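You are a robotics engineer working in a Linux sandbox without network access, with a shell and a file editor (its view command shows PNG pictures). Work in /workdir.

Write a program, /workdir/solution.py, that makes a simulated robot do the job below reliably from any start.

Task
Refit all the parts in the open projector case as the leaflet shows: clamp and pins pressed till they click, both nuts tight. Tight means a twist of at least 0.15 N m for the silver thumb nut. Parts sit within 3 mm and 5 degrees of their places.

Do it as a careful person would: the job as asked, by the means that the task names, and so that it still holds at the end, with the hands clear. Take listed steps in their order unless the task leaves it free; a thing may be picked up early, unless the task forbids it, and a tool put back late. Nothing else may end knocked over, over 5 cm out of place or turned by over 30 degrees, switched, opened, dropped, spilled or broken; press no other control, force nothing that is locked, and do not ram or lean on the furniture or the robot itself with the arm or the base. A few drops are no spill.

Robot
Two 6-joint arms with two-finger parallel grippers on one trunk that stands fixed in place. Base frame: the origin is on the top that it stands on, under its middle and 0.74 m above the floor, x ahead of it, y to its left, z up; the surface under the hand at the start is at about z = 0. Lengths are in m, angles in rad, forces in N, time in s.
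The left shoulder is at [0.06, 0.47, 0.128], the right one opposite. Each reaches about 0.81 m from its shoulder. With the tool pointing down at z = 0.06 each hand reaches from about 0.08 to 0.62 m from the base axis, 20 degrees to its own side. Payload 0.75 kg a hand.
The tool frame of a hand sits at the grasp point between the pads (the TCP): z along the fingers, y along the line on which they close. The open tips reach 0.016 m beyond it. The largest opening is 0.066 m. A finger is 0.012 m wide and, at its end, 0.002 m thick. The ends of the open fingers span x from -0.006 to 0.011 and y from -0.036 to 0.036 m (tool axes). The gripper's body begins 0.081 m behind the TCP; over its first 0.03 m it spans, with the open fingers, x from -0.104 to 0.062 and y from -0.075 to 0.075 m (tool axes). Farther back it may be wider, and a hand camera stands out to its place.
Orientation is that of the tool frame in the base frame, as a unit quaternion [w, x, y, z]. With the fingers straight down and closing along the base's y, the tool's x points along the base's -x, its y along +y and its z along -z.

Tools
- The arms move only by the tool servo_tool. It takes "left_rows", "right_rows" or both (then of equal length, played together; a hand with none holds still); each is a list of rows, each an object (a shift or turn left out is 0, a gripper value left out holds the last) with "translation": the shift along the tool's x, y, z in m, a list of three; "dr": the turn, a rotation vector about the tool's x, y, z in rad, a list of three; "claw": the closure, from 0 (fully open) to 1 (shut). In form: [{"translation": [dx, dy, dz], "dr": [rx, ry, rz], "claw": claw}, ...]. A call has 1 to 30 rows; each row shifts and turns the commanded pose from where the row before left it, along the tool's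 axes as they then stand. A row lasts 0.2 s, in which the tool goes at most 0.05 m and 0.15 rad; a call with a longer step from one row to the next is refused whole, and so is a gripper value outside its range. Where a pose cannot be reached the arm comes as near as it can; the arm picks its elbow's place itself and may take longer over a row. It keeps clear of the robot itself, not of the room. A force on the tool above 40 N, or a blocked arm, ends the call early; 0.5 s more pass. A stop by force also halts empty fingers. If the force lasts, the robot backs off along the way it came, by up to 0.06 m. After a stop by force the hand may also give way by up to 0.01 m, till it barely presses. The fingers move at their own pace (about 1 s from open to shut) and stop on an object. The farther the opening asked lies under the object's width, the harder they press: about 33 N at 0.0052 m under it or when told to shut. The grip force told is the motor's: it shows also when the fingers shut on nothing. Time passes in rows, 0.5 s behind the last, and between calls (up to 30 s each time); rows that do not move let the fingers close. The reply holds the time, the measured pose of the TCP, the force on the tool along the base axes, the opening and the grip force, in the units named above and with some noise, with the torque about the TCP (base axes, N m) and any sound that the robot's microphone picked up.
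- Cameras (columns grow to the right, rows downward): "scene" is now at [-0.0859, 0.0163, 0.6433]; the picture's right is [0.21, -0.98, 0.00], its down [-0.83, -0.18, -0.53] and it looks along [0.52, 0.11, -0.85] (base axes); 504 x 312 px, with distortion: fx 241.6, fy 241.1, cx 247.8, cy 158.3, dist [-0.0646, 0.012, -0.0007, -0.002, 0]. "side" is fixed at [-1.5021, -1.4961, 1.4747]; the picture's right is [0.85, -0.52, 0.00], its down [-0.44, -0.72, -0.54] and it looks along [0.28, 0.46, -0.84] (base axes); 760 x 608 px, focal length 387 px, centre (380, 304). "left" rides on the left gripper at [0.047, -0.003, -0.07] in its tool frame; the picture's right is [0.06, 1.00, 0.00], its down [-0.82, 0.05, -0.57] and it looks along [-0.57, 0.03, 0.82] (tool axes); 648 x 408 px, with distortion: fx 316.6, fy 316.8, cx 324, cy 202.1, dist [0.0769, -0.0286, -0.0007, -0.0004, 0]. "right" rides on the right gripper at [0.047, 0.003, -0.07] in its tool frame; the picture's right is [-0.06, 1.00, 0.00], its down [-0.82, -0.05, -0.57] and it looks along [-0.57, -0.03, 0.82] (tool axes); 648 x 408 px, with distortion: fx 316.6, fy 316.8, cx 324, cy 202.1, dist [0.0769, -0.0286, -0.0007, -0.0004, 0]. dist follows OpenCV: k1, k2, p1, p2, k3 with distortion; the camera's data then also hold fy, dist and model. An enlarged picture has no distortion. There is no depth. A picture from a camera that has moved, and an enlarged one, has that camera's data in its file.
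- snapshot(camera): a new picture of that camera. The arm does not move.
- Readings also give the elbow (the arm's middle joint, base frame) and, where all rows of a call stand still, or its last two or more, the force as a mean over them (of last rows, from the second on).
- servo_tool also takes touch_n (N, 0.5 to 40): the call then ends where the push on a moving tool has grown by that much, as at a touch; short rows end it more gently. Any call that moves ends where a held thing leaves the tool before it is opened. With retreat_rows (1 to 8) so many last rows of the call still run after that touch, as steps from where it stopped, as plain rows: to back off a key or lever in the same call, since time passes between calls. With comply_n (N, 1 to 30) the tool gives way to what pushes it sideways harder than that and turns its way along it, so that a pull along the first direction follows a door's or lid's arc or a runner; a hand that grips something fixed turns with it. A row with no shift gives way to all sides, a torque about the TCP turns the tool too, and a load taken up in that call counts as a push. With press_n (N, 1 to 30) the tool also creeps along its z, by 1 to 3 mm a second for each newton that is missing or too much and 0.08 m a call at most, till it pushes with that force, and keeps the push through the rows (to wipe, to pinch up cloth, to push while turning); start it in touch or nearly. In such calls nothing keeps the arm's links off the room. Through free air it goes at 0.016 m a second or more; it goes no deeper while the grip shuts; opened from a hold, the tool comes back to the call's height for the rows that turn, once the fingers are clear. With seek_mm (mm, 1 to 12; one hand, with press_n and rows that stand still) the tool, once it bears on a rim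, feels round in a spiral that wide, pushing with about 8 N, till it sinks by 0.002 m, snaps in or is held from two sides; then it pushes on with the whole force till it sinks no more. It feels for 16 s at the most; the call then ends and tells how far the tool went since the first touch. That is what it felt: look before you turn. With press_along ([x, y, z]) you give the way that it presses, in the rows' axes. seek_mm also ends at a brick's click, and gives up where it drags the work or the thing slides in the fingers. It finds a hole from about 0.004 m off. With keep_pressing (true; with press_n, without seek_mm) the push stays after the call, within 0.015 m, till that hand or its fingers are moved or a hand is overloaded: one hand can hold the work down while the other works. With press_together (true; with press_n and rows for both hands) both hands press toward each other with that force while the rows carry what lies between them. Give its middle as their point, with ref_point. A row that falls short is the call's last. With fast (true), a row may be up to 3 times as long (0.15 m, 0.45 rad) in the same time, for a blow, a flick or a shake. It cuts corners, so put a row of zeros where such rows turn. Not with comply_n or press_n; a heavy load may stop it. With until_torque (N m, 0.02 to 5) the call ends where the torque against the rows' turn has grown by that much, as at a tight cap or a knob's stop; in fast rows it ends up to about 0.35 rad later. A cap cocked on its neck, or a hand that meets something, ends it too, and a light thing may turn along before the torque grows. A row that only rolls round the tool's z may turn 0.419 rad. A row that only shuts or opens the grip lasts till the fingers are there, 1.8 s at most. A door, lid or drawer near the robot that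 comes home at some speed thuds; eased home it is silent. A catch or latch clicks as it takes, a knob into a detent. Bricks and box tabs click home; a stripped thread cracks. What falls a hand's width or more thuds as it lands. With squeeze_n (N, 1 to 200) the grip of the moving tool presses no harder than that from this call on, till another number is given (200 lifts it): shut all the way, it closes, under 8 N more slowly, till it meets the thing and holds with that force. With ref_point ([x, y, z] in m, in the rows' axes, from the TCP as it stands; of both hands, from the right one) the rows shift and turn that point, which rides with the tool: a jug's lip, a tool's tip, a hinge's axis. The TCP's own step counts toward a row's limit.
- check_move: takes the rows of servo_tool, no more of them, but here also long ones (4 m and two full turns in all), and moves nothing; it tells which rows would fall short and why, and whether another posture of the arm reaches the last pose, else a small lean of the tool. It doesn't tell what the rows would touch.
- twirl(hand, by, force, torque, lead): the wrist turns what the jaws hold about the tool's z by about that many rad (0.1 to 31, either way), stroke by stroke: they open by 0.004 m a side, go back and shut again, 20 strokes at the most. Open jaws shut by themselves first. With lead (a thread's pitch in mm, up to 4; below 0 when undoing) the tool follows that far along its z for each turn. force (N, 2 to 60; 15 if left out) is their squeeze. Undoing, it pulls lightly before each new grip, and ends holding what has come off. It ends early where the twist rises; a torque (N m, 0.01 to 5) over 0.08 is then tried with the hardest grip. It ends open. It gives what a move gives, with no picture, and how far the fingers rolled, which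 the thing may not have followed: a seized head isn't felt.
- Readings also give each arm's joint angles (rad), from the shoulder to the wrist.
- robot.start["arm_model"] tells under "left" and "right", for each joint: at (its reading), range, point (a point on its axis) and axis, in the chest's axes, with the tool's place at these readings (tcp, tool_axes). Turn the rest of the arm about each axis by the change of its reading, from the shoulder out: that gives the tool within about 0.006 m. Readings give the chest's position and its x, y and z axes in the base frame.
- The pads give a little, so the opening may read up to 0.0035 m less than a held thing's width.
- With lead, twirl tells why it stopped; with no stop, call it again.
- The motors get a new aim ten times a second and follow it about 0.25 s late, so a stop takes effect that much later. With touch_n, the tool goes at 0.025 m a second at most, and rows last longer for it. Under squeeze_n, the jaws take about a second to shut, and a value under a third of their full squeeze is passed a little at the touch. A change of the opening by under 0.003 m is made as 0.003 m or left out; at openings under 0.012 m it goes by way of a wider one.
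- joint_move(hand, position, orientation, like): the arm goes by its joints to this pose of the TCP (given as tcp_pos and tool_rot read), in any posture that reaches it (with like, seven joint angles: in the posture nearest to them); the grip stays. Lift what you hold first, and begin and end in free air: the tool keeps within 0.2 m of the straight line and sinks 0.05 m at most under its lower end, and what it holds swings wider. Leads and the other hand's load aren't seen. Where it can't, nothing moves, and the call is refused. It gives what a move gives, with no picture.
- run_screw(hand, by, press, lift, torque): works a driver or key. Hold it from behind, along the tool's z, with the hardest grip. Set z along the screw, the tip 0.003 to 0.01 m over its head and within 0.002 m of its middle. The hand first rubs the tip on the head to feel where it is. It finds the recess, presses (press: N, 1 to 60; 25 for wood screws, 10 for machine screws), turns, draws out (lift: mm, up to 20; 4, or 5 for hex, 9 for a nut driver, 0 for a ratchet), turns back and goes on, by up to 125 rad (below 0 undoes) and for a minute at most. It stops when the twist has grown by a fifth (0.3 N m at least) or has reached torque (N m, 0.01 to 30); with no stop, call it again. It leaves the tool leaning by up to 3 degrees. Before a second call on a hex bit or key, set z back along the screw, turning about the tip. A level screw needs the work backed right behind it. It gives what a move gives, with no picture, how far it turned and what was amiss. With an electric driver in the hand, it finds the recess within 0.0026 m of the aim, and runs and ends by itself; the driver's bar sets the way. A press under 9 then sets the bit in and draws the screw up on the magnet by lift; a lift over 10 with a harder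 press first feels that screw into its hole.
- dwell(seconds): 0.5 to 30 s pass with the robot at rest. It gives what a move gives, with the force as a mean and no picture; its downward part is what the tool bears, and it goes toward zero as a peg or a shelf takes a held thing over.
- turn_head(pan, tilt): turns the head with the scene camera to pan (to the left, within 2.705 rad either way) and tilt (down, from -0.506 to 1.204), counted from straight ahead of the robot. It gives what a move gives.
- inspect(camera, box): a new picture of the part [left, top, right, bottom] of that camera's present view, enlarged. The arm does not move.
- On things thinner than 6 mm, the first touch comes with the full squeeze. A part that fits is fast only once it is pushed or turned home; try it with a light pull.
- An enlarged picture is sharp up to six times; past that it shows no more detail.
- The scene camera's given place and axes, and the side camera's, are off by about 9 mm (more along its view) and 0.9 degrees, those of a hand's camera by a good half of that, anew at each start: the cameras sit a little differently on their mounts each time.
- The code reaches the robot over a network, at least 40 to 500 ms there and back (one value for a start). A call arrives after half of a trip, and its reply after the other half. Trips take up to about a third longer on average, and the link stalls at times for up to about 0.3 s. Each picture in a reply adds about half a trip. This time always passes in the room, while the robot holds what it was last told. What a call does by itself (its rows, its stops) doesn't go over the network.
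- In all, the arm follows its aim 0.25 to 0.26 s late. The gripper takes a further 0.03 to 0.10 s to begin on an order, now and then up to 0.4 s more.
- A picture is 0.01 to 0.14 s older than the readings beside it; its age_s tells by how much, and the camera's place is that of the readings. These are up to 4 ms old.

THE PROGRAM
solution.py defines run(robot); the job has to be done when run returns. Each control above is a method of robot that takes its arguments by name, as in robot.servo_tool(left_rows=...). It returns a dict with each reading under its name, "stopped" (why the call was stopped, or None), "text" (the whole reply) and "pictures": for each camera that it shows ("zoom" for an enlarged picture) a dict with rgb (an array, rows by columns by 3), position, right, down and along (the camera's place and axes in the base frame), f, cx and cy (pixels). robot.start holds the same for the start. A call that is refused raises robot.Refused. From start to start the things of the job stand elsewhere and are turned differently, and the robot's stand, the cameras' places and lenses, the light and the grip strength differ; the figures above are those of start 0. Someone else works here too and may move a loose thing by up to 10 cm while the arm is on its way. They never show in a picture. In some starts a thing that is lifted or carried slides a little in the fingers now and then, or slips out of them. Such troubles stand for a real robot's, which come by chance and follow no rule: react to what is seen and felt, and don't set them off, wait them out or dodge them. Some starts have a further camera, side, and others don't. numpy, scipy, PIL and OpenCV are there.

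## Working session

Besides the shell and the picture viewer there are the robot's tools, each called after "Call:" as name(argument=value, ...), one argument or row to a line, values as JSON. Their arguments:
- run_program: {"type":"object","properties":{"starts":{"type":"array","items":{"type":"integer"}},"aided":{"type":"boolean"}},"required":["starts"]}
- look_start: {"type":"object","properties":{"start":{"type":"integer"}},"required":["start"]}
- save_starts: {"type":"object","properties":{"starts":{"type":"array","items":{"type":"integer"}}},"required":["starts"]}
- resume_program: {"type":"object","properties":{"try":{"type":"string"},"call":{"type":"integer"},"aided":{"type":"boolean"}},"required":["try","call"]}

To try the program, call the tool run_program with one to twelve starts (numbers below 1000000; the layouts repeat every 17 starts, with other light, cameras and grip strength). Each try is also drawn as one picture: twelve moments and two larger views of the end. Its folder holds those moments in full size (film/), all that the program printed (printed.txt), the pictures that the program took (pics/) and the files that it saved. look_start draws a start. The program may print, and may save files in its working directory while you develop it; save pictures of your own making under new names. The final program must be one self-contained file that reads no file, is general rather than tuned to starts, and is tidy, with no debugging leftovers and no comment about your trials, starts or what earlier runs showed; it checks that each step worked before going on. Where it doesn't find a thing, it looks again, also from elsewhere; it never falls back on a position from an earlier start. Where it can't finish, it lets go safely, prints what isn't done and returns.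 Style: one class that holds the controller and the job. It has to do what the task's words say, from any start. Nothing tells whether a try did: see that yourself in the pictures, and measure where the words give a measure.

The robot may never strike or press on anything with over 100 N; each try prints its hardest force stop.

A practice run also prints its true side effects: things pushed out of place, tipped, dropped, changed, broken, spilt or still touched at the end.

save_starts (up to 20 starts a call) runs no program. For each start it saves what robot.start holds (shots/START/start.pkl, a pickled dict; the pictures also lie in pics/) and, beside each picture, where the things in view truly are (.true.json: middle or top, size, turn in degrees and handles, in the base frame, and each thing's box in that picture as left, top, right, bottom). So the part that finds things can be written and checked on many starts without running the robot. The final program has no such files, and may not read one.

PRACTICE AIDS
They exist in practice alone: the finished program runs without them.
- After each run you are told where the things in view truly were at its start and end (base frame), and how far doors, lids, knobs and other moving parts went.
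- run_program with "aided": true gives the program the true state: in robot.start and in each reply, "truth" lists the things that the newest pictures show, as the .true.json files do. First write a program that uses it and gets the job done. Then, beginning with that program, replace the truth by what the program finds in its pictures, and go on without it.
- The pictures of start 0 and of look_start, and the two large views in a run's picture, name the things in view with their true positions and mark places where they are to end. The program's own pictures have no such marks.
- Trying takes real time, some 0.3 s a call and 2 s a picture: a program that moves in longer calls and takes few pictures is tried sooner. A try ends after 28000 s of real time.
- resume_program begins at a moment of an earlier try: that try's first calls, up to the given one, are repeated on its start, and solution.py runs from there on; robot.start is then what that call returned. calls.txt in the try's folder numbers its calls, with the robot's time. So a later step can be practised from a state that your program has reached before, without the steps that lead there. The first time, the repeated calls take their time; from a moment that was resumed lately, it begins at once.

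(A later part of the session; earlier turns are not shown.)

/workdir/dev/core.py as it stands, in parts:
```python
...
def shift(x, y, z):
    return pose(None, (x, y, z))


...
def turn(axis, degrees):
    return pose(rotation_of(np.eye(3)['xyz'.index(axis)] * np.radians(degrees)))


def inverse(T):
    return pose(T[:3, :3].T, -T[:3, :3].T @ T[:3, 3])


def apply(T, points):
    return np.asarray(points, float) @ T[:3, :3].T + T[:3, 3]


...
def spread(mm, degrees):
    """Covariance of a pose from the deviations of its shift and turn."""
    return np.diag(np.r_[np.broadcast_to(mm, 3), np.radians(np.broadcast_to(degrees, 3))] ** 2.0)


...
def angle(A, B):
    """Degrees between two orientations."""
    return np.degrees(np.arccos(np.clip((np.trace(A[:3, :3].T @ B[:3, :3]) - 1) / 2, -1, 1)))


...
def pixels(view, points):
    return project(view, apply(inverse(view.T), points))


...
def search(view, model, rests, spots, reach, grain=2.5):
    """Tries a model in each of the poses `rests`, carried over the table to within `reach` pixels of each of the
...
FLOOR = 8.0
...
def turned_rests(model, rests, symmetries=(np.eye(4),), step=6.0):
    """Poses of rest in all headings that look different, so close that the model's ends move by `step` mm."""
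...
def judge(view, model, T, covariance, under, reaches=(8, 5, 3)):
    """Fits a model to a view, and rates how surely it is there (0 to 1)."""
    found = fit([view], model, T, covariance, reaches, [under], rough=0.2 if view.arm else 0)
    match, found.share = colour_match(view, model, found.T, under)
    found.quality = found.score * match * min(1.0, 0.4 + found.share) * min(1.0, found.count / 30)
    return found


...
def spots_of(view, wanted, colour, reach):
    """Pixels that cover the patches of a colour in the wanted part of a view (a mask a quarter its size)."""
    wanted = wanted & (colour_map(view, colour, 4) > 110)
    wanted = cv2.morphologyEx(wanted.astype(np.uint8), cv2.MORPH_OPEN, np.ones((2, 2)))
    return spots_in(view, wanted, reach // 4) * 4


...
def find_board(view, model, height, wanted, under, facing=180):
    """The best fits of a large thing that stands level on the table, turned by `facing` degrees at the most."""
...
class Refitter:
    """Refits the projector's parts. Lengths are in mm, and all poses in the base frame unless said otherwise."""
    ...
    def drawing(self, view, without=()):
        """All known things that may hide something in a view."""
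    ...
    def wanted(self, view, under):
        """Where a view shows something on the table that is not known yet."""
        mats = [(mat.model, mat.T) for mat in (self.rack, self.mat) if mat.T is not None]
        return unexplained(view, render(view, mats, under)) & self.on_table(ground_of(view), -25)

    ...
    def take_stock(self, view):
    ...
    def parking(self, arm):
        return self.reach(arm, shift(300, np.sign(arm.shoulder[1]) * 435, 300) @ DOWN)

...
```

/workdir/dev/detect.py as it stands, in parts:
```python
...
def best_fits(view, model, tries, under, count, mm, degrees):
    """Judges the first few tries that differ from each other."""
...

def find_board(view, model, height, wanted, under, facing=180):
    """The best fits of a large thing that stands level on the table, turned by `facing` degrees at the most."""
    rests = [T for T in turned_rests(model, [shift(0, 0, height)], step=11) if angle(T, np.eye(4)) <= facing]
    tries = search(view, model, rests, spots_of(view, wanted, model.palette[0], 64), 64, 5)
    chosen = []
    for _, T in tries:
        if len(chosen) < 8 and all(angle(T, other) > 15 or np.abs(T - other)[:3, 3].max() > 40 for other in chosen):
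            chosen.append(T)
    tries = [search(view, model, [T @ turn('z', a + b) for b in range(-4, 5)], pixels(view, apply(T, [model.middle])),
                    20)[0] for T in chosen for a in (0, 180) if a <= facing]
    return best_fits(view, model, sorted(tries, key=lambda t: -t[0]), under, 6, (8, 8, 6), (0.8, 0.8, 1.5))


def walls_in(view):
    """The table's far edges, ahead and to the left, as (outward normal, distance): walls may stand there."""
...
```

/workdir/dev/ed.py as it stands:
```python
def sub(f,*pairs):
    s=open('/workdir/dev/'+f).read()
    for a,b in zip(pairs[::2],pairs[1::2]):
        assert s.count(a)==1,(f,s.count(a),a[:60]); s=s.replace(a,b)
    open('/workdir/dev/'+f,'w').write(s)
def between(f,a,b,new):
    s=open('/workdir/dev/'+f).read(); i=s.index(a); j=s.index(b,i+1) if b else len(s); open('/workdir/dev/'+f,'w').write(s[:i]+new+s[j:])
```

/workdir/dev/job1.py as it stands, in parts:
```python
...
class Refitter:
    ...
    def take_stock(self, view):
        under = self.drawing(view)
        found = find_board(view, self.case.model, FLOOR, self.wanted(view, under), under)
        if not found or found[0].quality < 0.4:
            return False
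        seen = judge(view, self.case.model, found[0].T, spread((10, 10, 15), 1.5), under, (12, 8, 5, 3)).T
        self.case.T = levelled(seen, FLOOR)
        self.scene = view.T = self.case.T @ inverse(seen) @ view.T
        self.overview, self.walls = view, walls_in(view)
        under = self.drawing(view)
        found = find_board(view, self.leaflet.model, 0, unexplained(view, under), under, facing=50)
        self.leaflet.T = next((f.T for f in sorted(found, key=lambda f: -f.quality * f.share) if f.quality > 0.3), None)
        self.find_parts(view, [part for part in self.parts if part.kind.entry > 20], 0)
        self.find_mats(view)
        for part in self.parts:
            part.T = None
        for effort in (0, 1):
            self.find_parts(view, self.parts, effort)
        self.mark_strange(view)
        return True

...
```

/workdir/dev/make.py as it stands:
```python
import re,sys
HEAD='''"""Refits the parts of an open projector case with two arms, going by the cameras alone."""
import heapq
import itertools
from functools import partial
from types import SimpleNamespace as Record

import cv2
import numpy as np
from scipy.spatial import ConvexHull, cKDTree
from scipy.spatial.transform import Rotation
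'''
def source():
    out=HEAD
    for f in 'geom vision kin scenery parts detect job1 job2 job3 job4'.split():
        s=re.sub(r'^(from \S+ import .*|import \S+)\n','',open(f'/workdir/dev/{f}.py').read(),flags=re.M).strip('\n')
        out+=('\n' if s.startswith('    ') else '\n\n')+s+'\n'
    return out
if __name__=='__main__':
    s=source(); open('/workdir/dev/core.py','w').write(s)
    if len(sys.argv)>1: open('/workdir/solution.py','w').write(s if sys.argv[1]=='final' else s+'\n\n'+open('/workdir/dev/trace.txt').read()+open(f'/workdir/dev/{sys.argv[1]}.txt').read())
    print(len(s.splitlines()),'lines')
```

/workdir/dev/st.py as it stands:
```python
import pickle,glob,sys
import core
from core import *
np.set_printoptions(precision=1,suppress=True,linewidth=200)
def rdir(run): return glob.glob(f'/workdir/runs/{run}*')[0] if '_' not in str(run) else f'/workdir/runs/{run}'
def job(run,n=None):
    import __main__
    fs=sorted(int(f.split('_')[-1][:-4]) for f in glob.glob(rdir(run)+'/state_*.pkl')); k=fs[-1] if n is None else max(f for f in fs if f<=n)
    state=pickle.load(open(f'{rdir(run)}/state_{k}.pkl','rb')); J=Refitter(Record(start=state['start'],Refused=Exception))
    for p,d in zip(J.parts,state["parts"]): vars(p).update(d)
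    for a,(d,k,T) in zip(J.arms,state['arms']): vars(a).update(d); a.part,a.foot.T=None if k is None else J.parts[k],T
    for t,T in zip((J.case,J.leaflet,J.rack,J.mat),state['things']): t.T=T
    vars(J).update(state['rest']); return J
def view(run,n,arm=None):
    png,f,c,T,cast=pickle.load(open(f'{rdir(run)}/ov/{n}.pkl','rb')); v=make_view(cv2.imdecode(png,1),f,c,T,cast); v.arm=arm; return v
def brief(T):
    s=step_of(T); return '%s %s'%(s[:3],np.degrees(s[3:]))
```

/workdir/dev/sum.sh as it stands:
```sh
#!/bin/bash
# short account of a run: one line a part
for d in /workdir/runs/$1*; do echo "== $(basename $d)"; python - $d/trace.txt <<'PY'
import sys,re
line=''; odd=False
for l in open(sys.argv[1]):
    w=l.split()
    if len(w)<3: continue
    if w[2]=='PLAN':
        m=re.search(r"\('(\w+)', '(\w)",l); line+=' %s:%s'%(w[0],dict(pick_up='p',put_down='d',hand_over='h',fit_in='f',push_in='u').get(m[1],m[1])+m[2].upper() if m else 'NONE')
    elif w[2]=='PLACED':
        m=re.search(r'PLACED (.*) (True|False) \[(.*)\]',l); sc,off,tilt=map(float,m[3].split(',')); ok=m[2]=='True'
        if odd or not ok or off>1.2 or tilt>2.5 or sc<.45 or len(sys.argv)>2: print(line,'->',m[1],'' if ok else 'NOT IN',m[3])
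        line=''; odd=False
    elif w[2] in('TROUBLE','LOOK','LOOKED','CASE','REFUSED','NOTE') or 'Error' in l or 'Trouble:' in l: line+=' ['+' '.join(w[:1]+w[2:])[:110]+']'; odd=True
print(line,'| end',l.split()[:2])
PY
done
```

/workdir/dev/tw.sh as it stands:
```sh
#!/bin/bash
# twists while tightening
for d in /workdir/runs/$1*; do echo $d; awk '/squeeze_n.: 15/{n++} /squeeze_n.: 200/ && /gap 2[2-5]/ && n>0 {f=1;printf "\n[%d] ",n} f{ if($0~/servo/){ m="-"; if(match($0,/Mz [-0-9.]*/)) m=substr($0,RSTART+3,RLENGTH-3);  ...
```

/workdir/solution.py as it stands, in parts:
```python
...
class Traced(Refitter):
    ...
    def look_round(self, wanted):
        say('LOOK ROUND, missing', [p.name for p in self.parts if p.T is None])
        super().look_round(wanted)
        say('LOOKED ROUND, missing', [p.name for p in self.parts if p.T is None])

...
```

View /workdir/v/a.png

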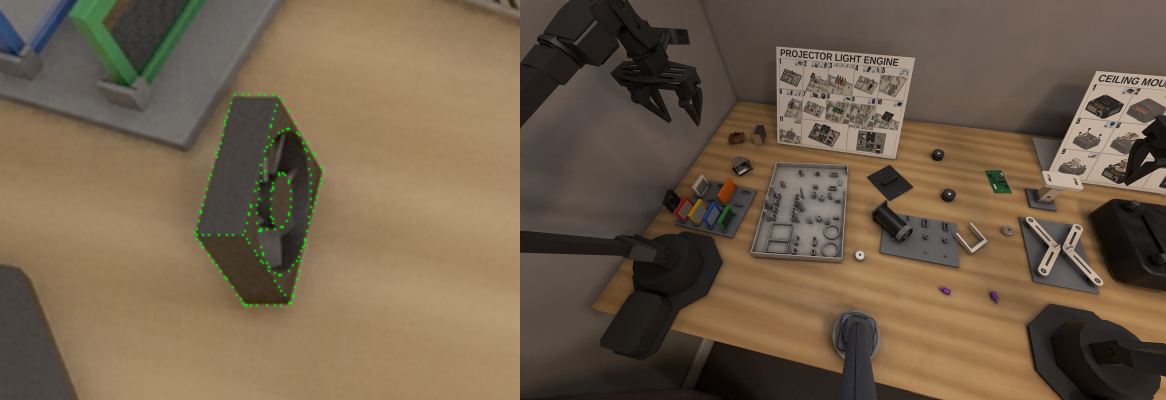

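```bash
cd /workdir/dev; export OMP_NUM_THREADS=1 OPENBLAS_NUM_THREADS=1; cat > t48.py <<'E'
from st import *
import sys
def one(a):
    run,k=a
    ns=sorted(int(f.split('/')[-1][:-4]) for f in glob.glob(rdir(run)+'/ov/*.pkl')); v=view(run,ns[k])
    J0=job(run,200); J=Refitter(J0.robot)
    for a in J.arms: a.q=J.parking(a)
    under=J.drawing(v); w=J.wanted(v,under); f=find_board(v,J.case.model,FLOOR,w,under)
    T=J0.case.T@inverse(J0.scene)@v.T if 0 else J0.case.T
    g=judge(v,J.case.model,T,spread((10,10,15),1.5),under,(24,12,8,5,3))
    uv=pixels(v,apply(g.T,[(x,y,0) for x in(-100,0,100) for y in (-60,60)])).astype(int)
    print(run,k,[(round(x.quality,2),round(x.score,2)) for x in f[:3]],'true %.2f %.2f'%(g.quality,g.score),(np.exp(np.median(v.light[uv[:,1],uv[:,0]],0))-20).round(),J.case.model.palette[:2],'cast',np.round(v.cast,2)*100,flush=True)
from multiprocessing import Pool
Pool(2).map(one,[('020_start13',0),('020_start13',1),('020_start13',2)]+[(f'020_start{s}',0) for s in (11,12,14,15,16)],1)
E
python t48.py
```

```text
020_start13 0 [(np.float64(0.26), np.float64(0.29)), (np.float64(0.24), np.float64(0.27)), (np.float64(0.24), np.float64(0.27))] true 0.74 0.77 [173. 162. 146.] [(160, 153, 145), (nan, nan, nan)] cast 100.0
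020_start13 1 [(np.float64(0.26), np.float64(0.29)), (np.float64(0.25), np.float64(0.28)), (np.float64(0.24), np.float64(0.27))] true 0.74 0.77 [178. 167. 150.] [(160, 153, 145), (nan, nan, nan)] cast 100.0
020_start13 2 [(np.float64(0.73), np.float64(0.76)), (np.float64(0.25), np.float64(0.28)), (np.float64(0.25), np.float64(0.27))] true 0.73 0.76 [171. 162. 148.] [(160, 153, 145), (nan, nan, nan)] cast 100.0
020_start11 0 [(np.float64(0.7), np.float64(0.73)), (np.float64(0.24), np.float64(0.26)), (np.float64(0.23), np.float64(0.25))] true 0.70 0.72 [169. 162. 148.] [(160, 153, 145), (nan, nan, nan)] cast 100.0
020_start12 0 [(np.float64(0.73), np.float64(0.78)), (np.float64(0.32), np.float64(0.35)), (np.float64(0.23), np.float64(0.26))] true 0.73 0.78 [175. 163. 148.] [(160, 153, 145), (nan, nan, nan)] cast [104. 100.  96.]
020_start14 0 [(np.float64(0.71), np.float64(0.75)), (np.float64(0.26), np.float64(0.28)), (np.float64(0.22), np.float64(0.24))] true 0.71 0.75 [169. 161. 147.] [(160, 153, 145), (nan, nan, nan)] cast [ 98. 101. 102.]
020_start16 0 [(np.float64(0.69), np.float64(0.71)), (np.float64(0.24), np.float64(0.26)), (np.float64(0.24), np.float64(0.26))] true 0.69 0.71 [161. 152. 138.] [(160, 153, 145), (nan, nan, nan)] cast 100.0
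020_start15 0 [(np.float64(0.69), np.float64(0.75)), (np.float64(0.2), np.float64(0.23)), (np.float64(0.2), np.float64(0.23))] true 0.69 0.75 [175. 165. 147.] [(160, 153, 145), (nan, nan, nan)] cast [101. 103.  96.]
```

```bash
cd /workdir/dev; export OMP_NUM_THREADS=1 OPENBLAS_NUM_THREADS=1; cat > t49.py <<'E'
from st import *
import sys
def one(a):
    run,k=a
    ns=sorted(int(f.split('/')[-1][:-4]) for f in glob.glob(rdir(run)+'/ov/*.pkl')); v=view(run,ns[k])
    J0=job(run,200); J=Refitter(J0.robot); model=J.case.model
    for a in J.arms: a.q=J.parking(a)
    under=J.drawing(v); w=J.wanted(v,under)
    g=judge(v,model,J0.case.T,spread((10,10,15),1.5),under,(24,12,8,5,3)).T
    rests=[T for T in turned_rests(model,[shift(0,0,FLOOR)],step=11)]
    tries=search(v,model,rests,spots_of(v,w,model.palette[0],64),64,5)
    s=f'{run} {k} z {g[2,3]:.0f} tilt {np.degrees(np.arccos(g[2,2])):.1f} '
    s+=' '.join(f'{sc:.2f}/{np.linalg.norm((T-g)[:2,3]):.0f}/{angle(T,g):.0f}' for sc,T in tries[:7])
    r=[i for i,(sc,T) in enumerate(tries) if np.linalg.norm((T-g)[:2,3])<25 and angle(T,g)<6]
    print(s,'rank',r[:3],[round(tries[i][0],2) for i in r[:1]],flush=True)
from multiprocessing import Pool
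Pool(2).map(one,[('020_start13',0),('020_start13',1),('020_start13',2)]+[(f'020_start{s}',0) for s in (11,12,14,15,16)],1)
E
python t49.py
```

```text
020_start13 1 z 26 tilt 1.4 0.58/569/176 0.58/573/100 0.57/573/103 0.57/569/173 0.57/567/170 0.56/564/7 0.56/582/106 rank [51, 154] [np.float32(0.54)]
020_start13 0 z 24 tilt 1.4 0.57/571/103 0.57/571/100 0.57/575/74 0.56/550/113 0.56/537/68 0.56/527/71 0.55/550/116 rank [79, 98, 210] [np.float32(0.52)]
020_start13 2 z 20 tilt 1.3 0.62/2/2 0.60/6/3 0.60/519/7 0.58/553/173 0.58/522/89 0.58/519/4 0.58/536/106 rank [0, 1, 206] [np.float32(0.62)]
020_start11 0 z 4 tilt 0.4 0.68/448/168 0.67/5/2 0.67/4/1 0.66/4/1 0.66/459/164 0.66/459/165 0.66/459/167 rank [1, 2, 3] [np.float32(0.67)]
020_start12 0 z 8 tilt 0.1 0.70/1/0 0.66/2/0 0.64/1/3 0.62/5/3 0.61/492/3 0.61/483/15 0.61/492/6 rank [0, 1, 2] [np.float32(0.7)]
020_start14 0 z -3 tilt 1.3 0.69/11/1 0.65/6/3 0.65/11/1 0.64/410/3 0.63/411/3 0.63/411/1 0.63/420/4 rank [0, 1, 2] [np.float32(0.69)]
020_start15 0 z 4 tilt 1.3 0.64/4/1 0.59/4/3 0.58/4/3 0.58/455/12 0.58/473/9 0.58/462/6 0.58/434/165 rank [0, 1, 2] [np.float32(0.64)]
020_start16 0 z 19 tilt 0.9 0.58/9/2 0.58/10/1 0.54/487/172 0.54/509/5 0.54/487/169 0.53/371/76 0.53/509/163 rank [0, 1, 111] [np.float32(0.58)]
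```

```bash
cd /workdir/dev; export OMP_NUM_THREADS=1 OPENBLAS_NUM_THREADS=1; python - <<'E'
from ed import *
between('detect.py',"    rests = [T for T in turned_rests(model, [shift(0, 0, height)], step=11)","def walls_in(",'''    rests = [T for T in turned_rests(model, [shift(0, 0, height)], step=11) if angle(T, np.eye(4)) <= facing]
    tries = [search(view, model, rests, spot[None], 64, 5)[0] for spot in spots_of(view, wanted, model.palette[0], 64)]
    chosen, fits = [], []
    for _, T in sorted(tries, key=lambda t: -t[0]):
        if len(chosen) < 12 and all(np.linalg.norm((T - other)[:3, 3]) > 60 for other in chosen):
            chosen.append(T)
    for T, flip in itertools.product(chosen, (0, 180) if facing == 180 else (0,)):
        rests = [shift(0, 0, up) @ T @ turn('z', flip + a) for a in range(-4, 5) for up in (-16, 0, 16)]
        guess = search(view, model, rests, pixels(view, apply(T, [model.middle])), 20)[:1]
        fits += best_fits(view, model, guess, under, 1, (8, 8, 6), (0.8, 0.8, 1.5))
    return sorted(fits, key=lambda f: -f.quality)


''')
E
python make.py; cat > t48.py <<'E'
from st import *
import sys,time,t32
from views import load,named
def one(a):
    run,k=a
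    ns=sorted(int(f.split('/')[-1][:-4]) for f in glob.glob(rdir(run)+'/ov/*.pkl')); v=view(run,ns[k])
    J0=job(run,200); J=Refitter(J0.robot); T0=v.T; line=f'{run} {k}'
    for a in J.arms: a.q=J.parking(a)
    for dz in (0,22,-22):
        v.T=shift(0,0,dz)@T0; t=time.time()
        under=J.drawing(v); w=J.wanted(v,under); f=find_board(v,J.case.model,FLOOR,w,under)
        line+=' | %.2f %.2f z%.0f %.0fs'%(f[0].quality,f[1].quality,f[0].T[2,3],time.time()-t)
    v.T=T0; J.take_stock(v)
    for n in ('leaflet','mat','rack'):
        a,b=getattr(J,n).T,getattr(J0,n).T
        line+=f' {n} '+('None' if a is None else 'new' if b is None else '%.0f'%np.linalg.norm((inverse(J.case.T)@a-inverse(J0.case.T)@b)[:3,3]))
    print(line,[p.name for p in J.parts if p.T is None],flush=True)
from multiprocessing import Pool
Pool(2).map(one,[('020_start13',0),('020_start13',1),('020_start13',2)]+[(f'020_start{s}',0) for s in (11,12,14,15,16)],1)
E
python t48.py
```

```text
2358 lines
020_start13 0 | 0.74 0.33 z24 14s | 0.74 0.27 z46 8s | 0.73 0.33 z2 8s leaflet 10 mat 1 rack 1 []
020_start13 1 | 0.74 0.34 z26 15s | 0.74 0.27 z48 8s | 0.74 0.34 z5 8s leaflet 9 mat 0 rack 1 []
020_start13 2 | 0.73 0.32 z20 16s | 0.73 0.32 z42 10s | 0.73 0.32 z-2 10s leaflet 22 mat 0 rack 0 []
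020_start11 0 | 0.70 0.28 z4 16s | 0.70 0.33 z26 8s | 0.70 0.33 z-18 9s leaflet 0 mat 0 rack 0 []
020_start12 0 | 0.73 0.32 z8 18s | 0.73 0.32 z29 10s | 0.73 0.32 z-14 9s leaflet 0 mat 0 rack 0 []
020_start14 0 | 0.71 0.27 z-3 20s | 0.71 0.29 z19 10s | 0.71 0.26 z-25 12s leaflet 0 mat 0 rack 0 []
020_start15 0 | 0.69 0.28 z4 16s | 0.69 0.28 z26 7s | 0.69 0.23 z-18 10s leaflet 0 mat 0 rack 0 ['second pin']
020_start16 0 | 0.69 0.33 z19 14s | 0.69 0.25 z40 8s | 0.69 0.32 z-3 14s leaflet 0 mat 0 rack 0 []
```

```bash
cd /workdir/dev; export OMP_NUM_THREADS=1 OPENBLAS_NUM_THREADS=1; python - <<'E'
from ed import *
sub('detect.py','''def find_board(view, model, height, wanted, under, facing=180):
    """The best fits of a large thing that stands level on the table, turned by `facing` degrees at the most."""
''','''def find_board(view, model, height, wanted, under, facing=180, doubt=0):
    """The best fits of a large thing that stands level on the table, turned by `facing` degrees at the most.
    The camera's height may be off by about `doubt`."""
''',"for up in (-16, 0, 16)]","for up in {-doubt, 0, doubt}]","(8, 8, 6), (0.8, 0.8, 1.5))","(8, 8, 1 + doubt / 3), (0.8, 0.8, 1.5))")
sub('job1.py',"found = find_board(view, self.case.model, FLOOR, self.wanted(view, under), under)","found = find_board(view, self.case.model, FLOOR, self.wanted(view, under), under, doubt=16)")
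E
python make.py; sed -i 's/for dz in (0,22,-22):/for dz in ():/; s/line+=f. {n} .+(/line+=f" {n} z{0 if a is None else a[2,3]:.0f} "+(/' t48.py; python t48.py; python make.py e1
```

```text
2359 lines
020_start13 0 leaflet z-5 10 mat z8 1 rack z8 1 []
020_start13 1 leaflet z-7 9 mat z8 0 rack z8 1 []
020_start13 2 leaflet z-3 6 mat z8 0 rack z8 0 []
020_start11 0 leaflet z-2 6 mat z8 0 rack z8 0 []
020_start12 0 leaflet z-4 1 mat z8 0 rack z8 0 []
020_start14 0 leaflet z-6 0 mat z8 0 rack z8 0 []
020_start15 0 leaflet z-2 0 mat z8 0 rack z8 0 ['second pin']
020_start16 0 leaflet z-4 1 mat z8 0 rack z8 0 []
2359 lines
```

Call:
run_program(
  starts=[1,2,3,4,5,7],
  aided=true,
)

```text
start 1: the program ran to its end; ended at 2035 s after 1417 calls; force stops 0; side effects: none; picture: runs/023_start1/film.png
truly, at the start (base frame, m): open projector case middle [0.35, 0.27, 0.038], turned -90.0 degrees; blue fresnel lens middle [0.239, 0.548, 0.034], turned -102.0 degrees; red heat glass middle [0.257, 0.634, 0.034], turned -102.0 degrees; green picture panel middle [0.23, 0.505, 0.034], turned -102.0 degrees; yellow fresnel lens middle [0.248, 0.591, 0.034], turned -102.0 degrees; orange folding mirror middle [0.323, 0.531, 0.034], turned -102.0 degrees; white air filter middle [0.341, 0.617, 0.033], turned -102.0 degrees; cooling fan middle [0.06, 0.33, 0.025], turned -39.0 degrees; brown power board middle [0.559, 0.593, 0.01], turned 165.0 degrees; finned lamp block middle [0.515, 0.462, 0.025], turned 33.0 degrees; light funnel middle [0.455, 0.565, 0.024], turned 168.0 degrees; lens barrel middle [0.064, 0.147, 0.024], turned -179.0 degrees; optics cover middle [0.448, 0.006, 0.01], turned -88.0 degrees; green main board middle [0.405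, -0.11, 0.009], turned -90.0 degrees; round speaker middle [0.585, -0.101, 0.012], turned 61.0 degrees; round speaker middle [0.379, -0.21, 0.012], turned -20.0 degrees
truly, at the end (base frame, m): open projector case middle [0.345, 0.276, 0.038], turned -89.0 degrees; blue fresnel lens middle [0.4, 0.322, 0.034], turned -88.0 degrees; red heat glass middle [0.4, 0.298, 0.034], turned -89.0 degrees; green picture panel middle [0.401, 0.274, 0.034], turned -88.0 degrees; yellow fresnel lens middle [0.401, 0.25, 0.034], turned 92.0 degrees; orange folding mirror middle [0.403, 0.177, 0.034], turned -44.0 degrees; white air filter middle [0.324, 0.42, 0.033], turned -89.0 degrees; cooling fan middle [0.325, 0.387, 0.033], turned 91.0 degrees; brown power board middle [0.251, 0.278, 0.034], turned -178.0 degrees; finned lamp block middle [0.398, 0.41, 0.033], turned -89.0 degrees; light funnel middle [0.399, 0.364, 0.032], turned -89.0 degrees; lens barrel middle [0.276, 0.174, 0.035], turned -88.0 degrees; optics cover middle [0.401, 0.287, 0.07], turned 92.0 degrees; green main board middle [0.3, 0.279, 0.037], turned -89.0 degrees; round speaker middle [0.259, 0.351, 0.02], turned -12.0 degrees; round speaker middle [0.258, 0.404, 0.02], turned 25.0 degrees
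All parts are fitted.

start 2: the program ran to its end; ended at 2952 s after 2194 calls; force stops 0; side effects: none; picture: runs/023_start2/film.png
truly, at the start (base frame, m): open projector case middle [0.411, 0.267, 0.038], turned 83.0 degrees; blue fresnel lens middle [0.223, 0.533, 0.034], turned -93.0 degrees; red heat glass middle [0.228, 0.621, 0.034], turned -93.0 degrees; green picture panel middle [0.221, 0.489, 0.034], turned -93.0 degrees; yellow fresnel lens middle [0.226, 0.577, 0.034], turned -93.0 degrees; orange folding mirror middle [0.309, 0.529, 0.034], turned -93.0 degrees; white air filter middle [0.314, 0.617, 0.033], turned -93.0 degrees; cooling fan middle [0.184, 0.347, 0.025], turned -179.0 degrees; brown power board middle [0.095, 0.614, 0.01], turned 77.0 degrees; finned lamp block middle [0.55, 0.581, 0.025], turned 79.0 degrees; light funnel middle [0.492, 0.492, 0.024], turned 134.0 degrees; lens barrel middle [0.423, 0.043, 0.024], turned -87.0 degrees; optics cover middle [0.151, 0.19, 0.01], turned 80.0 degrees; green main board middle [0.425, -0.202, 0.009], turned 110.0 degrees; round speaker middle [0.654, -0.032, 0.012], turned -156.0 degrees; round speaker middle [0.455, -0.106, 0.012], turned -80.0 degrees
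truly, at the end (base frame, m): open projector case middle [0.402, 0.271, 0.038], turned 80.0 degrees; blue fresnel lens middle [0.34, 0.236, 0.034], turned -100.0 degrees; red heat glass middle [0.345, 0.26, 0.034], turned -100.0 degrees; yellow fresnel lens middle [0.353, 0.307, 0.034], turned -100.0 degrees; orange folding mirror middle [0.366, 0.38, 0.034], turned 125.0 degrees; white air filter middle [0.394, 0.125, 0.036], turned -100.0 degrees; cooling fan middle [0.4, 0.158, 0.033], turned -100.0 degrees; brown power board middle [0.494, 0.25, 0.034], turned -10.0 degrees; finned lamp block middle [0.325, 0.15, 0.033], turned 80.0 degrees; light funnel middle [0.333, 0.195, 0.032], turned 80.0 degrees; lens barrel middle [0.49, 0.357, 0.035], turned 80.0 degrees; optics cover middle [0.347, 0.272, 0.07], turned 80.0 degrees; green main board middle [0.447, 0.259, 0.037], turned 80.0 degrees; round speaker middle [0.472, 0.179, 0.02], turned 31.0 degrees; round speaker middle [0.463, 0.127, 0.02], turned 109.0 degrees; white lens clamp middle [0.493, 0.357, 0.039], turned -100.0 degrees
Not fitted: second nut.

start 3: the program ran to its end; ended at 2277 s after 1376 calls; force stops 0; side effects: none; picture: runs/023_start3/film.png
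truly, at the start (base frame, m): open projector case middle [0.26, 0.134, 0.038], turned -177.0 degrees; blue fresnel lens middle [0.228, 0.421, 0.034], turned -94.0 degrees; red heat glass middle [0.234, 0.509, 0.034], turned -94.0 degrees; green picture panel middle [0.225, 0.378, 0.034], turned -94.0 degrees; yellow fresnel lens middle [0.231, 0.465, 0.034], turned -94.0 degrees; orange folding mirror middle [0.314, 0.416, 0.034], turned -94.0 degrees; white air filter middle [0.32, 0.504, 0.033], turned -94.0 degrees; cooling fan middle [0.519, 0.307, 0.025], turned -54.0 degrees; brown power board middle [0.333, 0.282, 0.01], turned -179.0 degrees; finned lamp block middle [0.508, 0.164, 0.025], turned 44.0 degrees; light funnel middle [0.483, 0.452, 0.024], turned -109.0 degrees; lens barrel middle [0.282, -0.37, 0.024], turned -25.0 degrees; optics cover middle [0.444, -0.231, 0.01], turned 170.0 degrees; green main board middle [0.611, -0.209, 0.009], turned -67.0 degrees; round speaker middle [0.472, -0.074, 0.012], turned -171.0 degrees; round speaker middle [0.392, -0.358, 0.012], turned 9.0 degrees
truly, at the end (base frame, m): open projector case middle [0.26, 0.134, 0.038], turned -177.0 degrees; blue fresnel lens middle [0.307, 0.08, 0.034], turned -177.0 degrees; red heat glass middle [0.283, 0.079, 0.034], turned 3.0 degrees; green picture panel middle [0.259, 0.078, 0.034], turned -178.0 degrees; yellow fresnel lens middle [0.235, 0.077, 0.034], turned -177.0 degrees; orange folding mirror middle [0.162, 0.074, 0.034], turned -132.0 degrees; white air filter middle [0.404, 0.158, 0.033], turned -177.0 degrees; cooling fan middle [0.371, 0.156, 0.033], turned -177.0 degrees; brown power board middle [0.261, 0.227, 0.034], turned 93.0 degrees; finned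 lamp block middle [0.395, 0.084, 0.033], turned -177.0 degrees; light funnel middle [0.35, 0.082, 0.032], turned -177.0 degrees; lens barrel middle [0.157, 0.2, 0.035], turned -177.0 degrees; optics cover middle [0.272, 0.08, 0.071], turned 3.0 degrees; green main board middle [0.263, 0.18, 0.037], turned 3.0 degrees; round speaker middle [0.387, 0.224, 0.02], turned 19.0 degrees; round speaker middle [0.335, 0.222, 0.02], turned -29.0 degrees
Not fitted: second nut.

start 4: the program ran to its end; ended at 1946 s after 1283 calls; force stops 0; side effects: none; picture: runs/023_start4/film.png
truly, at the start (base frame, m): open projector case middle [0.373, 0.17, 0.038], turned -95.0 degrees; blue fresnel lens middle [0.244, 0.46, 0.034], turned -83.0 degrees; red heat glass middle [0.233, 0.548, 0.034], turned -83.0 degrees; green picture panel middle [0.249, 0.417, 0.034], turned -83.0 degrees; yellow fresnel lens middle [0.238, 0.504, 0.034], turned -83.0 degrees; orange folding mirror middle [0.329, 0.471, 0.034], turned -83.0 degrees; white air filter middle [0.319, 0.558, 0.033], turned -83.0 degrees; cooling fan middle [0.125, 0.111, 0.025], turned 7.0 degrees; brown power board middle [0.05, 0.316, 0.01], turned 97.0 degrees; finned lamp block middle [0.598, 0.489, 0.025], turned -12.0 degrees; light funnel middle [0.447, 0.416, 0.024], turned 176.0 degrees; lens barrel middle [0.278, -0.068, 0.035], turned -90.0 degrees; optics cover middle [0.564, -0.156, 0.01], turned 72.0 degrees; green main board middle [0.426, -0.204, 0.009], turned 130.0 degrees; round speaker middle [0.081, -0.209, 0.012], turned -135.0 degrees; round speaker middle [0.696, -0.143, 0.012], turned 127.0 degrees
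truly, at the end (base frame, m): open projector case middle [0.373, 0.171, 0.038], turned -95.0 degrees; blue fresnel lens middle [0.432, 0.211, 0.034], turned 85.0 degrees; red heat glass middle [0.429, 0.187, 0.034], turned 86.0 degrees; green picture panel middle [0.428, 0.163, 0.034], turned -95.0 degrees; yellow fresnel lens middle [0.425, 0.14, 0.034], turned -95.0 degrees; orange folding mirror middle [0.419, 0.066, 0.034], turned -50.0 degrees; white air filter middle [0.367, 0.317, 0.036], turned 86.0 degrees; cooling fan middle [0.364, 0.284, 0.033], turned 85.0 degrees; brown power board middle [0.28, 0.184, 0.034], turned 175.0 degrees; finned lamp block middle [0.439, 0.299, 0.033], turned -95.0 degrees; light funnel middle [0.435, 0.253, 0.032], turned -95.0 degrees; lens barrel middle [0.293, 0.077, 0.035], turned -95.0 degrees; optics cover middle [0.428, 0.175, 0.07], turned 85.0 degrees; green main board middle [0.328, 0.179, 0.037], turned -95.0 degrees; round speaker middle [0.299, 0.308, 0.02], turned -144.0 degrees; round speaker middle [0.295, 0.255, 0.02], turned -167.0 degrees
All parts are fitted.

start 5: the program ran to its end; ended at 2528 s after 1706 calls; force stops 0; side effects: none; picture: runs/023_start5/film.png
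truly, at the start (base frame, m): open projector case middle [0.261, 0.17, 0.038], turned 26.0 degrees; blue fresnel lens middle [0.216, 0.463, 0.034], turned -76.0 degrees; red heat glass middle [0.194, 0.548, 0.034], turned -76.0 degrees; green picture panel middle [0.227, 0.42, 0.034], turned -76.0 degrees; yellow fresnel lens middle [0.205, 0.505, 0.034], turned -76.0 degrees; orange folding mirror middle [0.299, 0.484, 0.034], turned -75.0 degrees; white air filter middle [0.277, 0.569, 0.033], turned -76.0 degrees; cooling fan middle [0.498, 0.262, 0.025], turned -14.0 degrees; brown power board middle [0.494, 0.516, 0.01], turned -2.0 degrees; finned lamp block middle [0.4, 0.471, 0.025], turned 12.0 degrees; light funnel middle [0.416, 0.569, 0.024], turned 77.0 degrees; lens barrel middle [0.277, -0.068, 0.035], turned -90.0 degrees; optics cover middle [0.601, -0.138, 0.01], turned -111.0 degrees; green main board middle [0.234, -0.328, 0.009], turned -125.0 degrees; round speaker middle [0.46, -0.247, 0.012], turned 22.0 degrees; round speaker middle [0.598, -0.266, 0.012], turned -61.0 degrees
truly, at the end (base frame, m): open projector case middle [0.275, 0.086, 0.041], turned -21.0 degrees; blue fresnel lens middle [0.253, 0.153, 0.035], turned 159.0 degrees; red heat glass middle [0.276, 0.144, 0.035], turned 159.0 degrees; green picture panel middle [0.298, 0.135, 0.035], turned 159.0 degrees; yellow fresnel lens middle [0.32, 0.126, 0.035], turned 159.0 degrees; orange folding mirror middle [0.388, 0.101, 0.035], turned 24.0 degrees; white air filter middle [0.134, 0.122, 0.037], turned -22.0 degrees; cooling fan middle [0.165, 0.11, 0.036], turned -21.0 degrees; brown power board middle [0.235, 0.0, 0.039], turned -111.0 degrees; finned lamp block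 middle [0.178, 0.183, 0.038], turned -22.0 degrees; light funnel middle [0.217, 0.168, 0.036], turned -22.0 degrees; lens barrel middle [0.341, -0.017, 0.04], turned -22.0 degrees; optics cover middle [0.287, 0.14, 0.072], turned -21.0 degrees; green main board middle [0.253, 0.044, 0.041], turned -21.0 degrees; round speaker middle [0.122, 0.054, 0.025], turned 44.0 degrees; round speaker middle [0.171, 0.035, 0.025], turned 93.0 degrees
All parts are fitted.

start 7: the program ran to its end; ended at 1839 s after 1400 calls; force stops 1, the hardest at 59 N; side effects: none; picture: runs/023_start7/film.png
truly, at the start (base frame, m): open projector case middle [0.368, 0.262, 0.038], turned -88.0 degrees; blue fresnel lens middle [0.247, 0.514, 0.034], turned -89.0 degrees; red heat glass middle [0.245, 0.602, 0.034], turned -89.0 degrees; green picture panel middle [0.247, 0.47, 0.034], turned -89.0 degrees; yellow fresnel lens middle [0.246, 0.558, 0.034], turned -89.0 degrees; orange folding mirror middle [0.333, 0.515, 0.034], turned -89.0 degrees; white air filter middle [0.331, 0.603, 0.033], turned -89.0 degrees; cooling fan middle [0.599, 0.578, 0.025], turned -178.0 degrees; brown power board middle [0.467, 0.586, 0.01], turned 14.0 degrees; finned lamp block middle [0.145, 0.627, 0.025], turned 11.0 degrees; light funnel middle [0.603, 0.665, 0.024], turned 149.0 degrees; lens barrel middle [0.266, 0.015, 0.035], turned -162.0 degrees; optics cover middle [0.432, -0.018, 0.01], turned -91.0 degrees; green main board middle [0.647, 0.012, 0.009], turned 57.0 degrees; round speaker middle [0.608, -0.113, 0.012], turned -159.0 degrees; round speaker middle [0.463, -0.135, 0.012], turned -14.0 degrees
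truly, at the end (base frame, m): open projector case middle [0.368, 0.262, 0.038], turned -88.0 degrees; blue fresnel lens middle [0.422, 0.308, 0.034], turned -87.0 degrees; red heat glass middle [0.422, 0.284, 0.034], turned -88.0 degrees; green picture panel middle [0.424, 0.261, 0.034], turned -88.0 degrees; yellow fresnel lens middle [0.424, 0.237, 0.034], turned -88.0 degrees; orange folding mirror middle [0.427, 0.164, 0.034], turned -42.0 degrees; white air filter middle [0.344, 0.406, 0.033], turned -88.0 degrees; cooling fan middle [0.346, 0.372, 0.033], turned -88.0 degrees; brown power board middle [0.274, 0.262, 0.034], turned -177.0 degrees; finned lamp block middle [0.418, 0.397, 0.033], turned -88.0 degrees; light funnel middle [0.42, 0.351, 0.032], turned -88.0 degrees; lens barrel middle [0.301, 0.158, 0.035], turned -87.0 degrees; optics cover middle [0.432, -0.018, 0.01], turned -91.0 degrees; green main board middle [0.683, 0.008, 0.009], turned 60.0 degrees; round speaker middle [0.28, 0.336, 0.02], turned 101.0 degrees; round speaker middle [0.278, 0.389, 0.02], turned 31.0 degrees
Not fitted: main board, first pin, second pin, cover, first nut, second nut.
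```

```bash
cd /workdir/dev; ./sum.sh 023 | sed 's/LOOK ROUND, missing/LR/g; s/LOOKED ROUND, missing/LD/g; s/TROUBLE/T/g; s/the commanded pose.*\]/]/' | cut -c1-900
```

```text
== 023_start1
 [1179 CASE MOVED [-3.7 -3. 0. ] [0. 0. 0.5]] 1179:pR 1198:dR 1207:pL 1222:fL [1345 T the left arm was stopped: stopped in row 5 (left hand): the held thing left the tool; the command] [1349 CASE MOVED [-2. -1.8 0. ] [0. 0. 0.9]] -> second nut  1, 0, 0
 | end ['1417', '2035']
== 023_start2
 [74 LR ['power board']] [95 LD []] 96:pL 111:fL -> funnel  0.84, 0.35, 0.27
 599:pL 611:fL [850 T the filter does not go in] [853 CASE MOVED [0.3 2.3 0. ] [ 0. 0. -0.9]] 853:fL 858:fL [1105 T the filter does not go in] 1108:fL -> filter  0.76, 0.57, 0.68
 [1206 CASE MOVED [-1.9 1.2 0. ] [ 0. 0. -0.4]] 1206:NONE [1206 T there is no way to bring the power board to its place] [1208 LR ['power board']] [1233 LD []] 1234:pR [1237 T the power board is not where it was] [1239 LR ['power board']] [1262 LD []] 1263:pL 1277:dL [1277 T the left arm finds no free way] 1281:dL [1281 T the left arm finds no free way] 1285:dL [1285 T the left arm finds no free way] 1289:dL 1301:pR 1316:hL 1338:fL -> power board  0.69, 0.23, 0.46
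 [1904 CASE MOVED [0.3 1.1 0. ] [ 0. 0. -0.1]] 1904:pR 1920:dR 1929:pL 1943:fL [2037 T the fingers did not get the second nut] [2039 LR ['second nut']] [2058 CASE MOVED [4.5 4.9 0. ] [ 0. 0. -2.1]] [2058 LD []] 2059:pR [2066 T the second nut is not where it was] [2068 LR ['second nut']] [2086 LD []] 2087:NONE [2087 T there is no way to bring the second nut to its place] [2089 LR ['second nut']] [2106 LD []] 2107:NONE [2107 T there is no way to bring the second nut to its place] [2109 LR ['second nut']] [2126 LD []] 2127:NONE [2127 T there is no way to bring the second nut to its place] [2129 LR ['second nut']] [2146 LD []] 2147:NONE [2147 T there is no way to bring the second nut to its place] [2149 LR ['second nut']] [2166 LD []] 2167:pR [2173 T the second nut is not where it was] [2175 LR ['second nut']] [2193 LD []] 2194:NONE [2194 T there is no way to bring the second nut to its plac
== 023_start3
 602:pL 615:dL [623 LR ['power board']] [641 LD []] 642:pL 656:dL [666 LR ['power board']] [684 LD []] 685:pR 698:hL 718:fL -> power board  0.61, 0.11, 0.22
 1286:pR 1305:fR [1339 T the right arm cannot go on in a line] [1344 T the right arm cannot go on in a line] [1349 T the right arm cannot go on in a line] [1354 T the right arm cannot go on in a line] [1359 T the right arm cannot go on in a line] [1364 T the right arm cannot go on in a line] [1369 T the right arm cannot go on in a line] [1374 T the right arm cannot go on in a line] | end ['1376', '2277']
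== 023_start4
 518:pL 531:fL -> filter  0.69, 2.49, 0.66
 | end ['1283', '1946']
== 023_start5
 562:pL 576:fL [815 T the filter does not go in] [818 CASE MOVED [19.7 4.8 0. ] [ 0. 0. -1.7]] 818:fL [819 T the left arm was stopped: stopped in row 15 (left hand): the held thing left the tool; the command] [821 LR ['filter']] [840 CASE MOVED [-43.8 -90.6 0. ] [ 0. 0. -45.7]] [840 LD []] [841 CASE MOVED [0.9 0.9 0. ] [0. 0. 0.2]] 841:pL [856 CASE MOVED [-0.5 1. 0. ] [ 0. 0. -0.6]] 856:fL 861:hR 881:fR -> filter  0.77, 0.77, 1.52
 931:pL [949 CASE MOVED [-0.3 0.1 0. ] [0. 0. 0.2]] 949:hR 967:fR -> power board  0.47, 0.53, 0.65
 [1046 CASE MOVED [1. 1.5 0. ] [0. 0. 0.5]] 1046:pR 1061:fR -> first speaker  0.64, 0.46, 1.5
 [1182 CASE MOVED [0. 0.5 0. ] [0. 0. 0.2]] 1182:pR [1195 CASE MOVED [ 0.1 -0.5 0. ] [ 0. 0. -0.2]] 1195:hL 1213:fL -> first pin  1, 0, 0
 1384:pL 1399:fL [1431 CASE MOVED [-0.7 0.8 0. ] [0. 0. 0.1]] -> first nut  1, 0, 0
 1543:pR [1565 CASE MOVED [-0.2 -0.3 0. ] [ 0. 0. -0.3]] 1565:dR 1574:pL 1589:fL -> second nut  1, 0, 0
 | end ['1706', '2528']
== 023_start7
 [70 LR ['funnel', 'second pin']] [120 LD []] 121:pL 134:fL -> funnel  0.78, 0.27, 0.65
 157:pL [167 T the left arm was stopped: stopped in row 5 (left hand): the held thing left the tool; the commande] [169 LR ['lamp block']] [188 LD []] 189:pL 204:fL -> lamp block  0.82, 0.44, 0.47
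 678:pL 693:dL 702:pL [705 T the power board is not where it was] [707 LR ['power board']] [725 LD []] 726:pR 740:hL 759:fL -> power board  0.64, 0.18, 0.47
 926:dragR [935 LR ['main board']] [954 LD []] 955:dragR [966 LR ['main board']] [985 LD []] 986:dragR [997 LR ['main board']] [1016 LD []] 1017:dragR [1027 LR ['main board']] [1070 T the right arm was stopped: stopped in row 12 (right hand): the force on the tool passed its limit] [1073 LR ['main board']] [1092 LD []] 1093:dragR [1100 LR ['main board']] [1118 LD []] 1119:dragR [1127 LR ['main board']] [1145 LD []] 1146:dragR [1154 LR ['main board']] [1172 LD []] 1173:dragR [1181 LR ['main board']] [1199 LD []] 1200:dragR [1208 LR ['main board']] [1226 LD []] 1227:dragR [1234 LR ['main board']] [1252 LD []] 1253:dragR [1261 LR ['main board']] [1279 LD []] 1280:NONE [1280 T there is no way to bring the main board to its place] [1282 LR ['main board']] [1299 LD []] 1300:NONE [1300 T there is no way to bring the main board to its place] [1302 LR ['main board']] [1319 LD []] 1320:NONE [1320 
```

```bash
cd /workdir/dev; ./tw.sh 023 | cut -c1-200 | head -70
```

```text
/workdir/runs/023_start1

[8] - - - 0.12 0.15 0.25 0.14 0.16 0.21 0.25 0.22 0.26 0.23 0.26 0.24 0.33 0.28 gap 23.4
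[8] - 0.13 0.25 0.24 0.24 0.17 0.13 0.14 0.13 0.11 0.13 - - - 0.16 0.11 0.15 0.29 0.27 0.31 0.32 gap 23.4
[16] - 0.11 0.16 0.15 0.23 0.14 0.21 0.20 0.19 0.22 0.23 0.21 0.27 0.19 0.21 0.11 - - - - gap 22.1
[18] - 0.18 0.15 0.15 - - 0.11 0.15 0.13 0.19 0.16 0.22 0.25 0.26 0.25 0.27 0.25 0.30 0.28 gap 23.4
[18] - 0.14 0.18 0.19 0.14 0.10 - - - - 0.10 0.14 0.17 0.19 0.26 0.28 0.29 0.31 gap 23.4
/workdir/runs/023_start2

[8] - 0.14 0.11 0.17 - - 0.12 0.21 0.25 0.26 0.27 0.24 0.28 0.27 0.25 0.23 0.33 0.25 gap 23.2
[8] - 0.13 0.21 0.21 0.21 0.23 0.13 0.17 0.16 0.11 0.11 0.09 - 0.15 0.17 0.17 0.21 0.24 0.27 0.26 0.29 0.28 0.30 0.24 0.32 0.34 gap 23.3
/workdir/runs/023_start3

[8] - 0.14 0.24 0.22 0.25 0.23 0.21 0.28 0.24 0.28 0.25 0.27 0.29 0.25 0.26 0.29 0.23 0.22 0.19 0.18 0.16 0.14 0.15 0.10 0.12 - - 0.14 0.12 0.11 0.22 0.28 0.28 0.27 0.35 gap 23.2
[8] - - - 0.11 - 0.14 0.17 0.15 0.24 0.31 0.30 gap 23.2
/workdir/runs/023_start4

[8] - 0.11 0.28 0.28 0.26 0.27 0.24 0.26 0.25 0.25 0.19 0.20 0.17 0.21 0.18 0.12 0.11 0.09 0.15 0.10 0.21 0.26 0.31 0.35 gap 23.2
[8] - 0.15 0.26 0.32 0.32 gap 23.5
[16] - 0.13 0.19 0.26 0.25 0.25 0.26 0.32 0.30 gap 23.5
[16] - 0.18 0.24 0.25 0.29 0.30 gap 23.2
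/workdir/runs/023_start5

[8] - 0.16 0.13 0.14 - 0.10 0.12 0.12 0.15 0.14 0.19 0.19 0.21 0.16 0.17 0.23 0.27 0.19 0.25 0.24 0.25 0.25 0.26 0.22 0.29 0.26 0.30 0.33 gap 23.4
[8] - 0.13 0.27 0.27 0.26 0.31 0.23 0.30 0.29 gap 23.4
[16] - 0.13 0.27 0.22 0.28 0.24 0.26 0.27 0.29 0.30 gap 23.5
[16] - - 0.13 0.17 0.20 0.22 0.25 0.29 0.33 gap 23.4
/workdir/runs/023_start7
```

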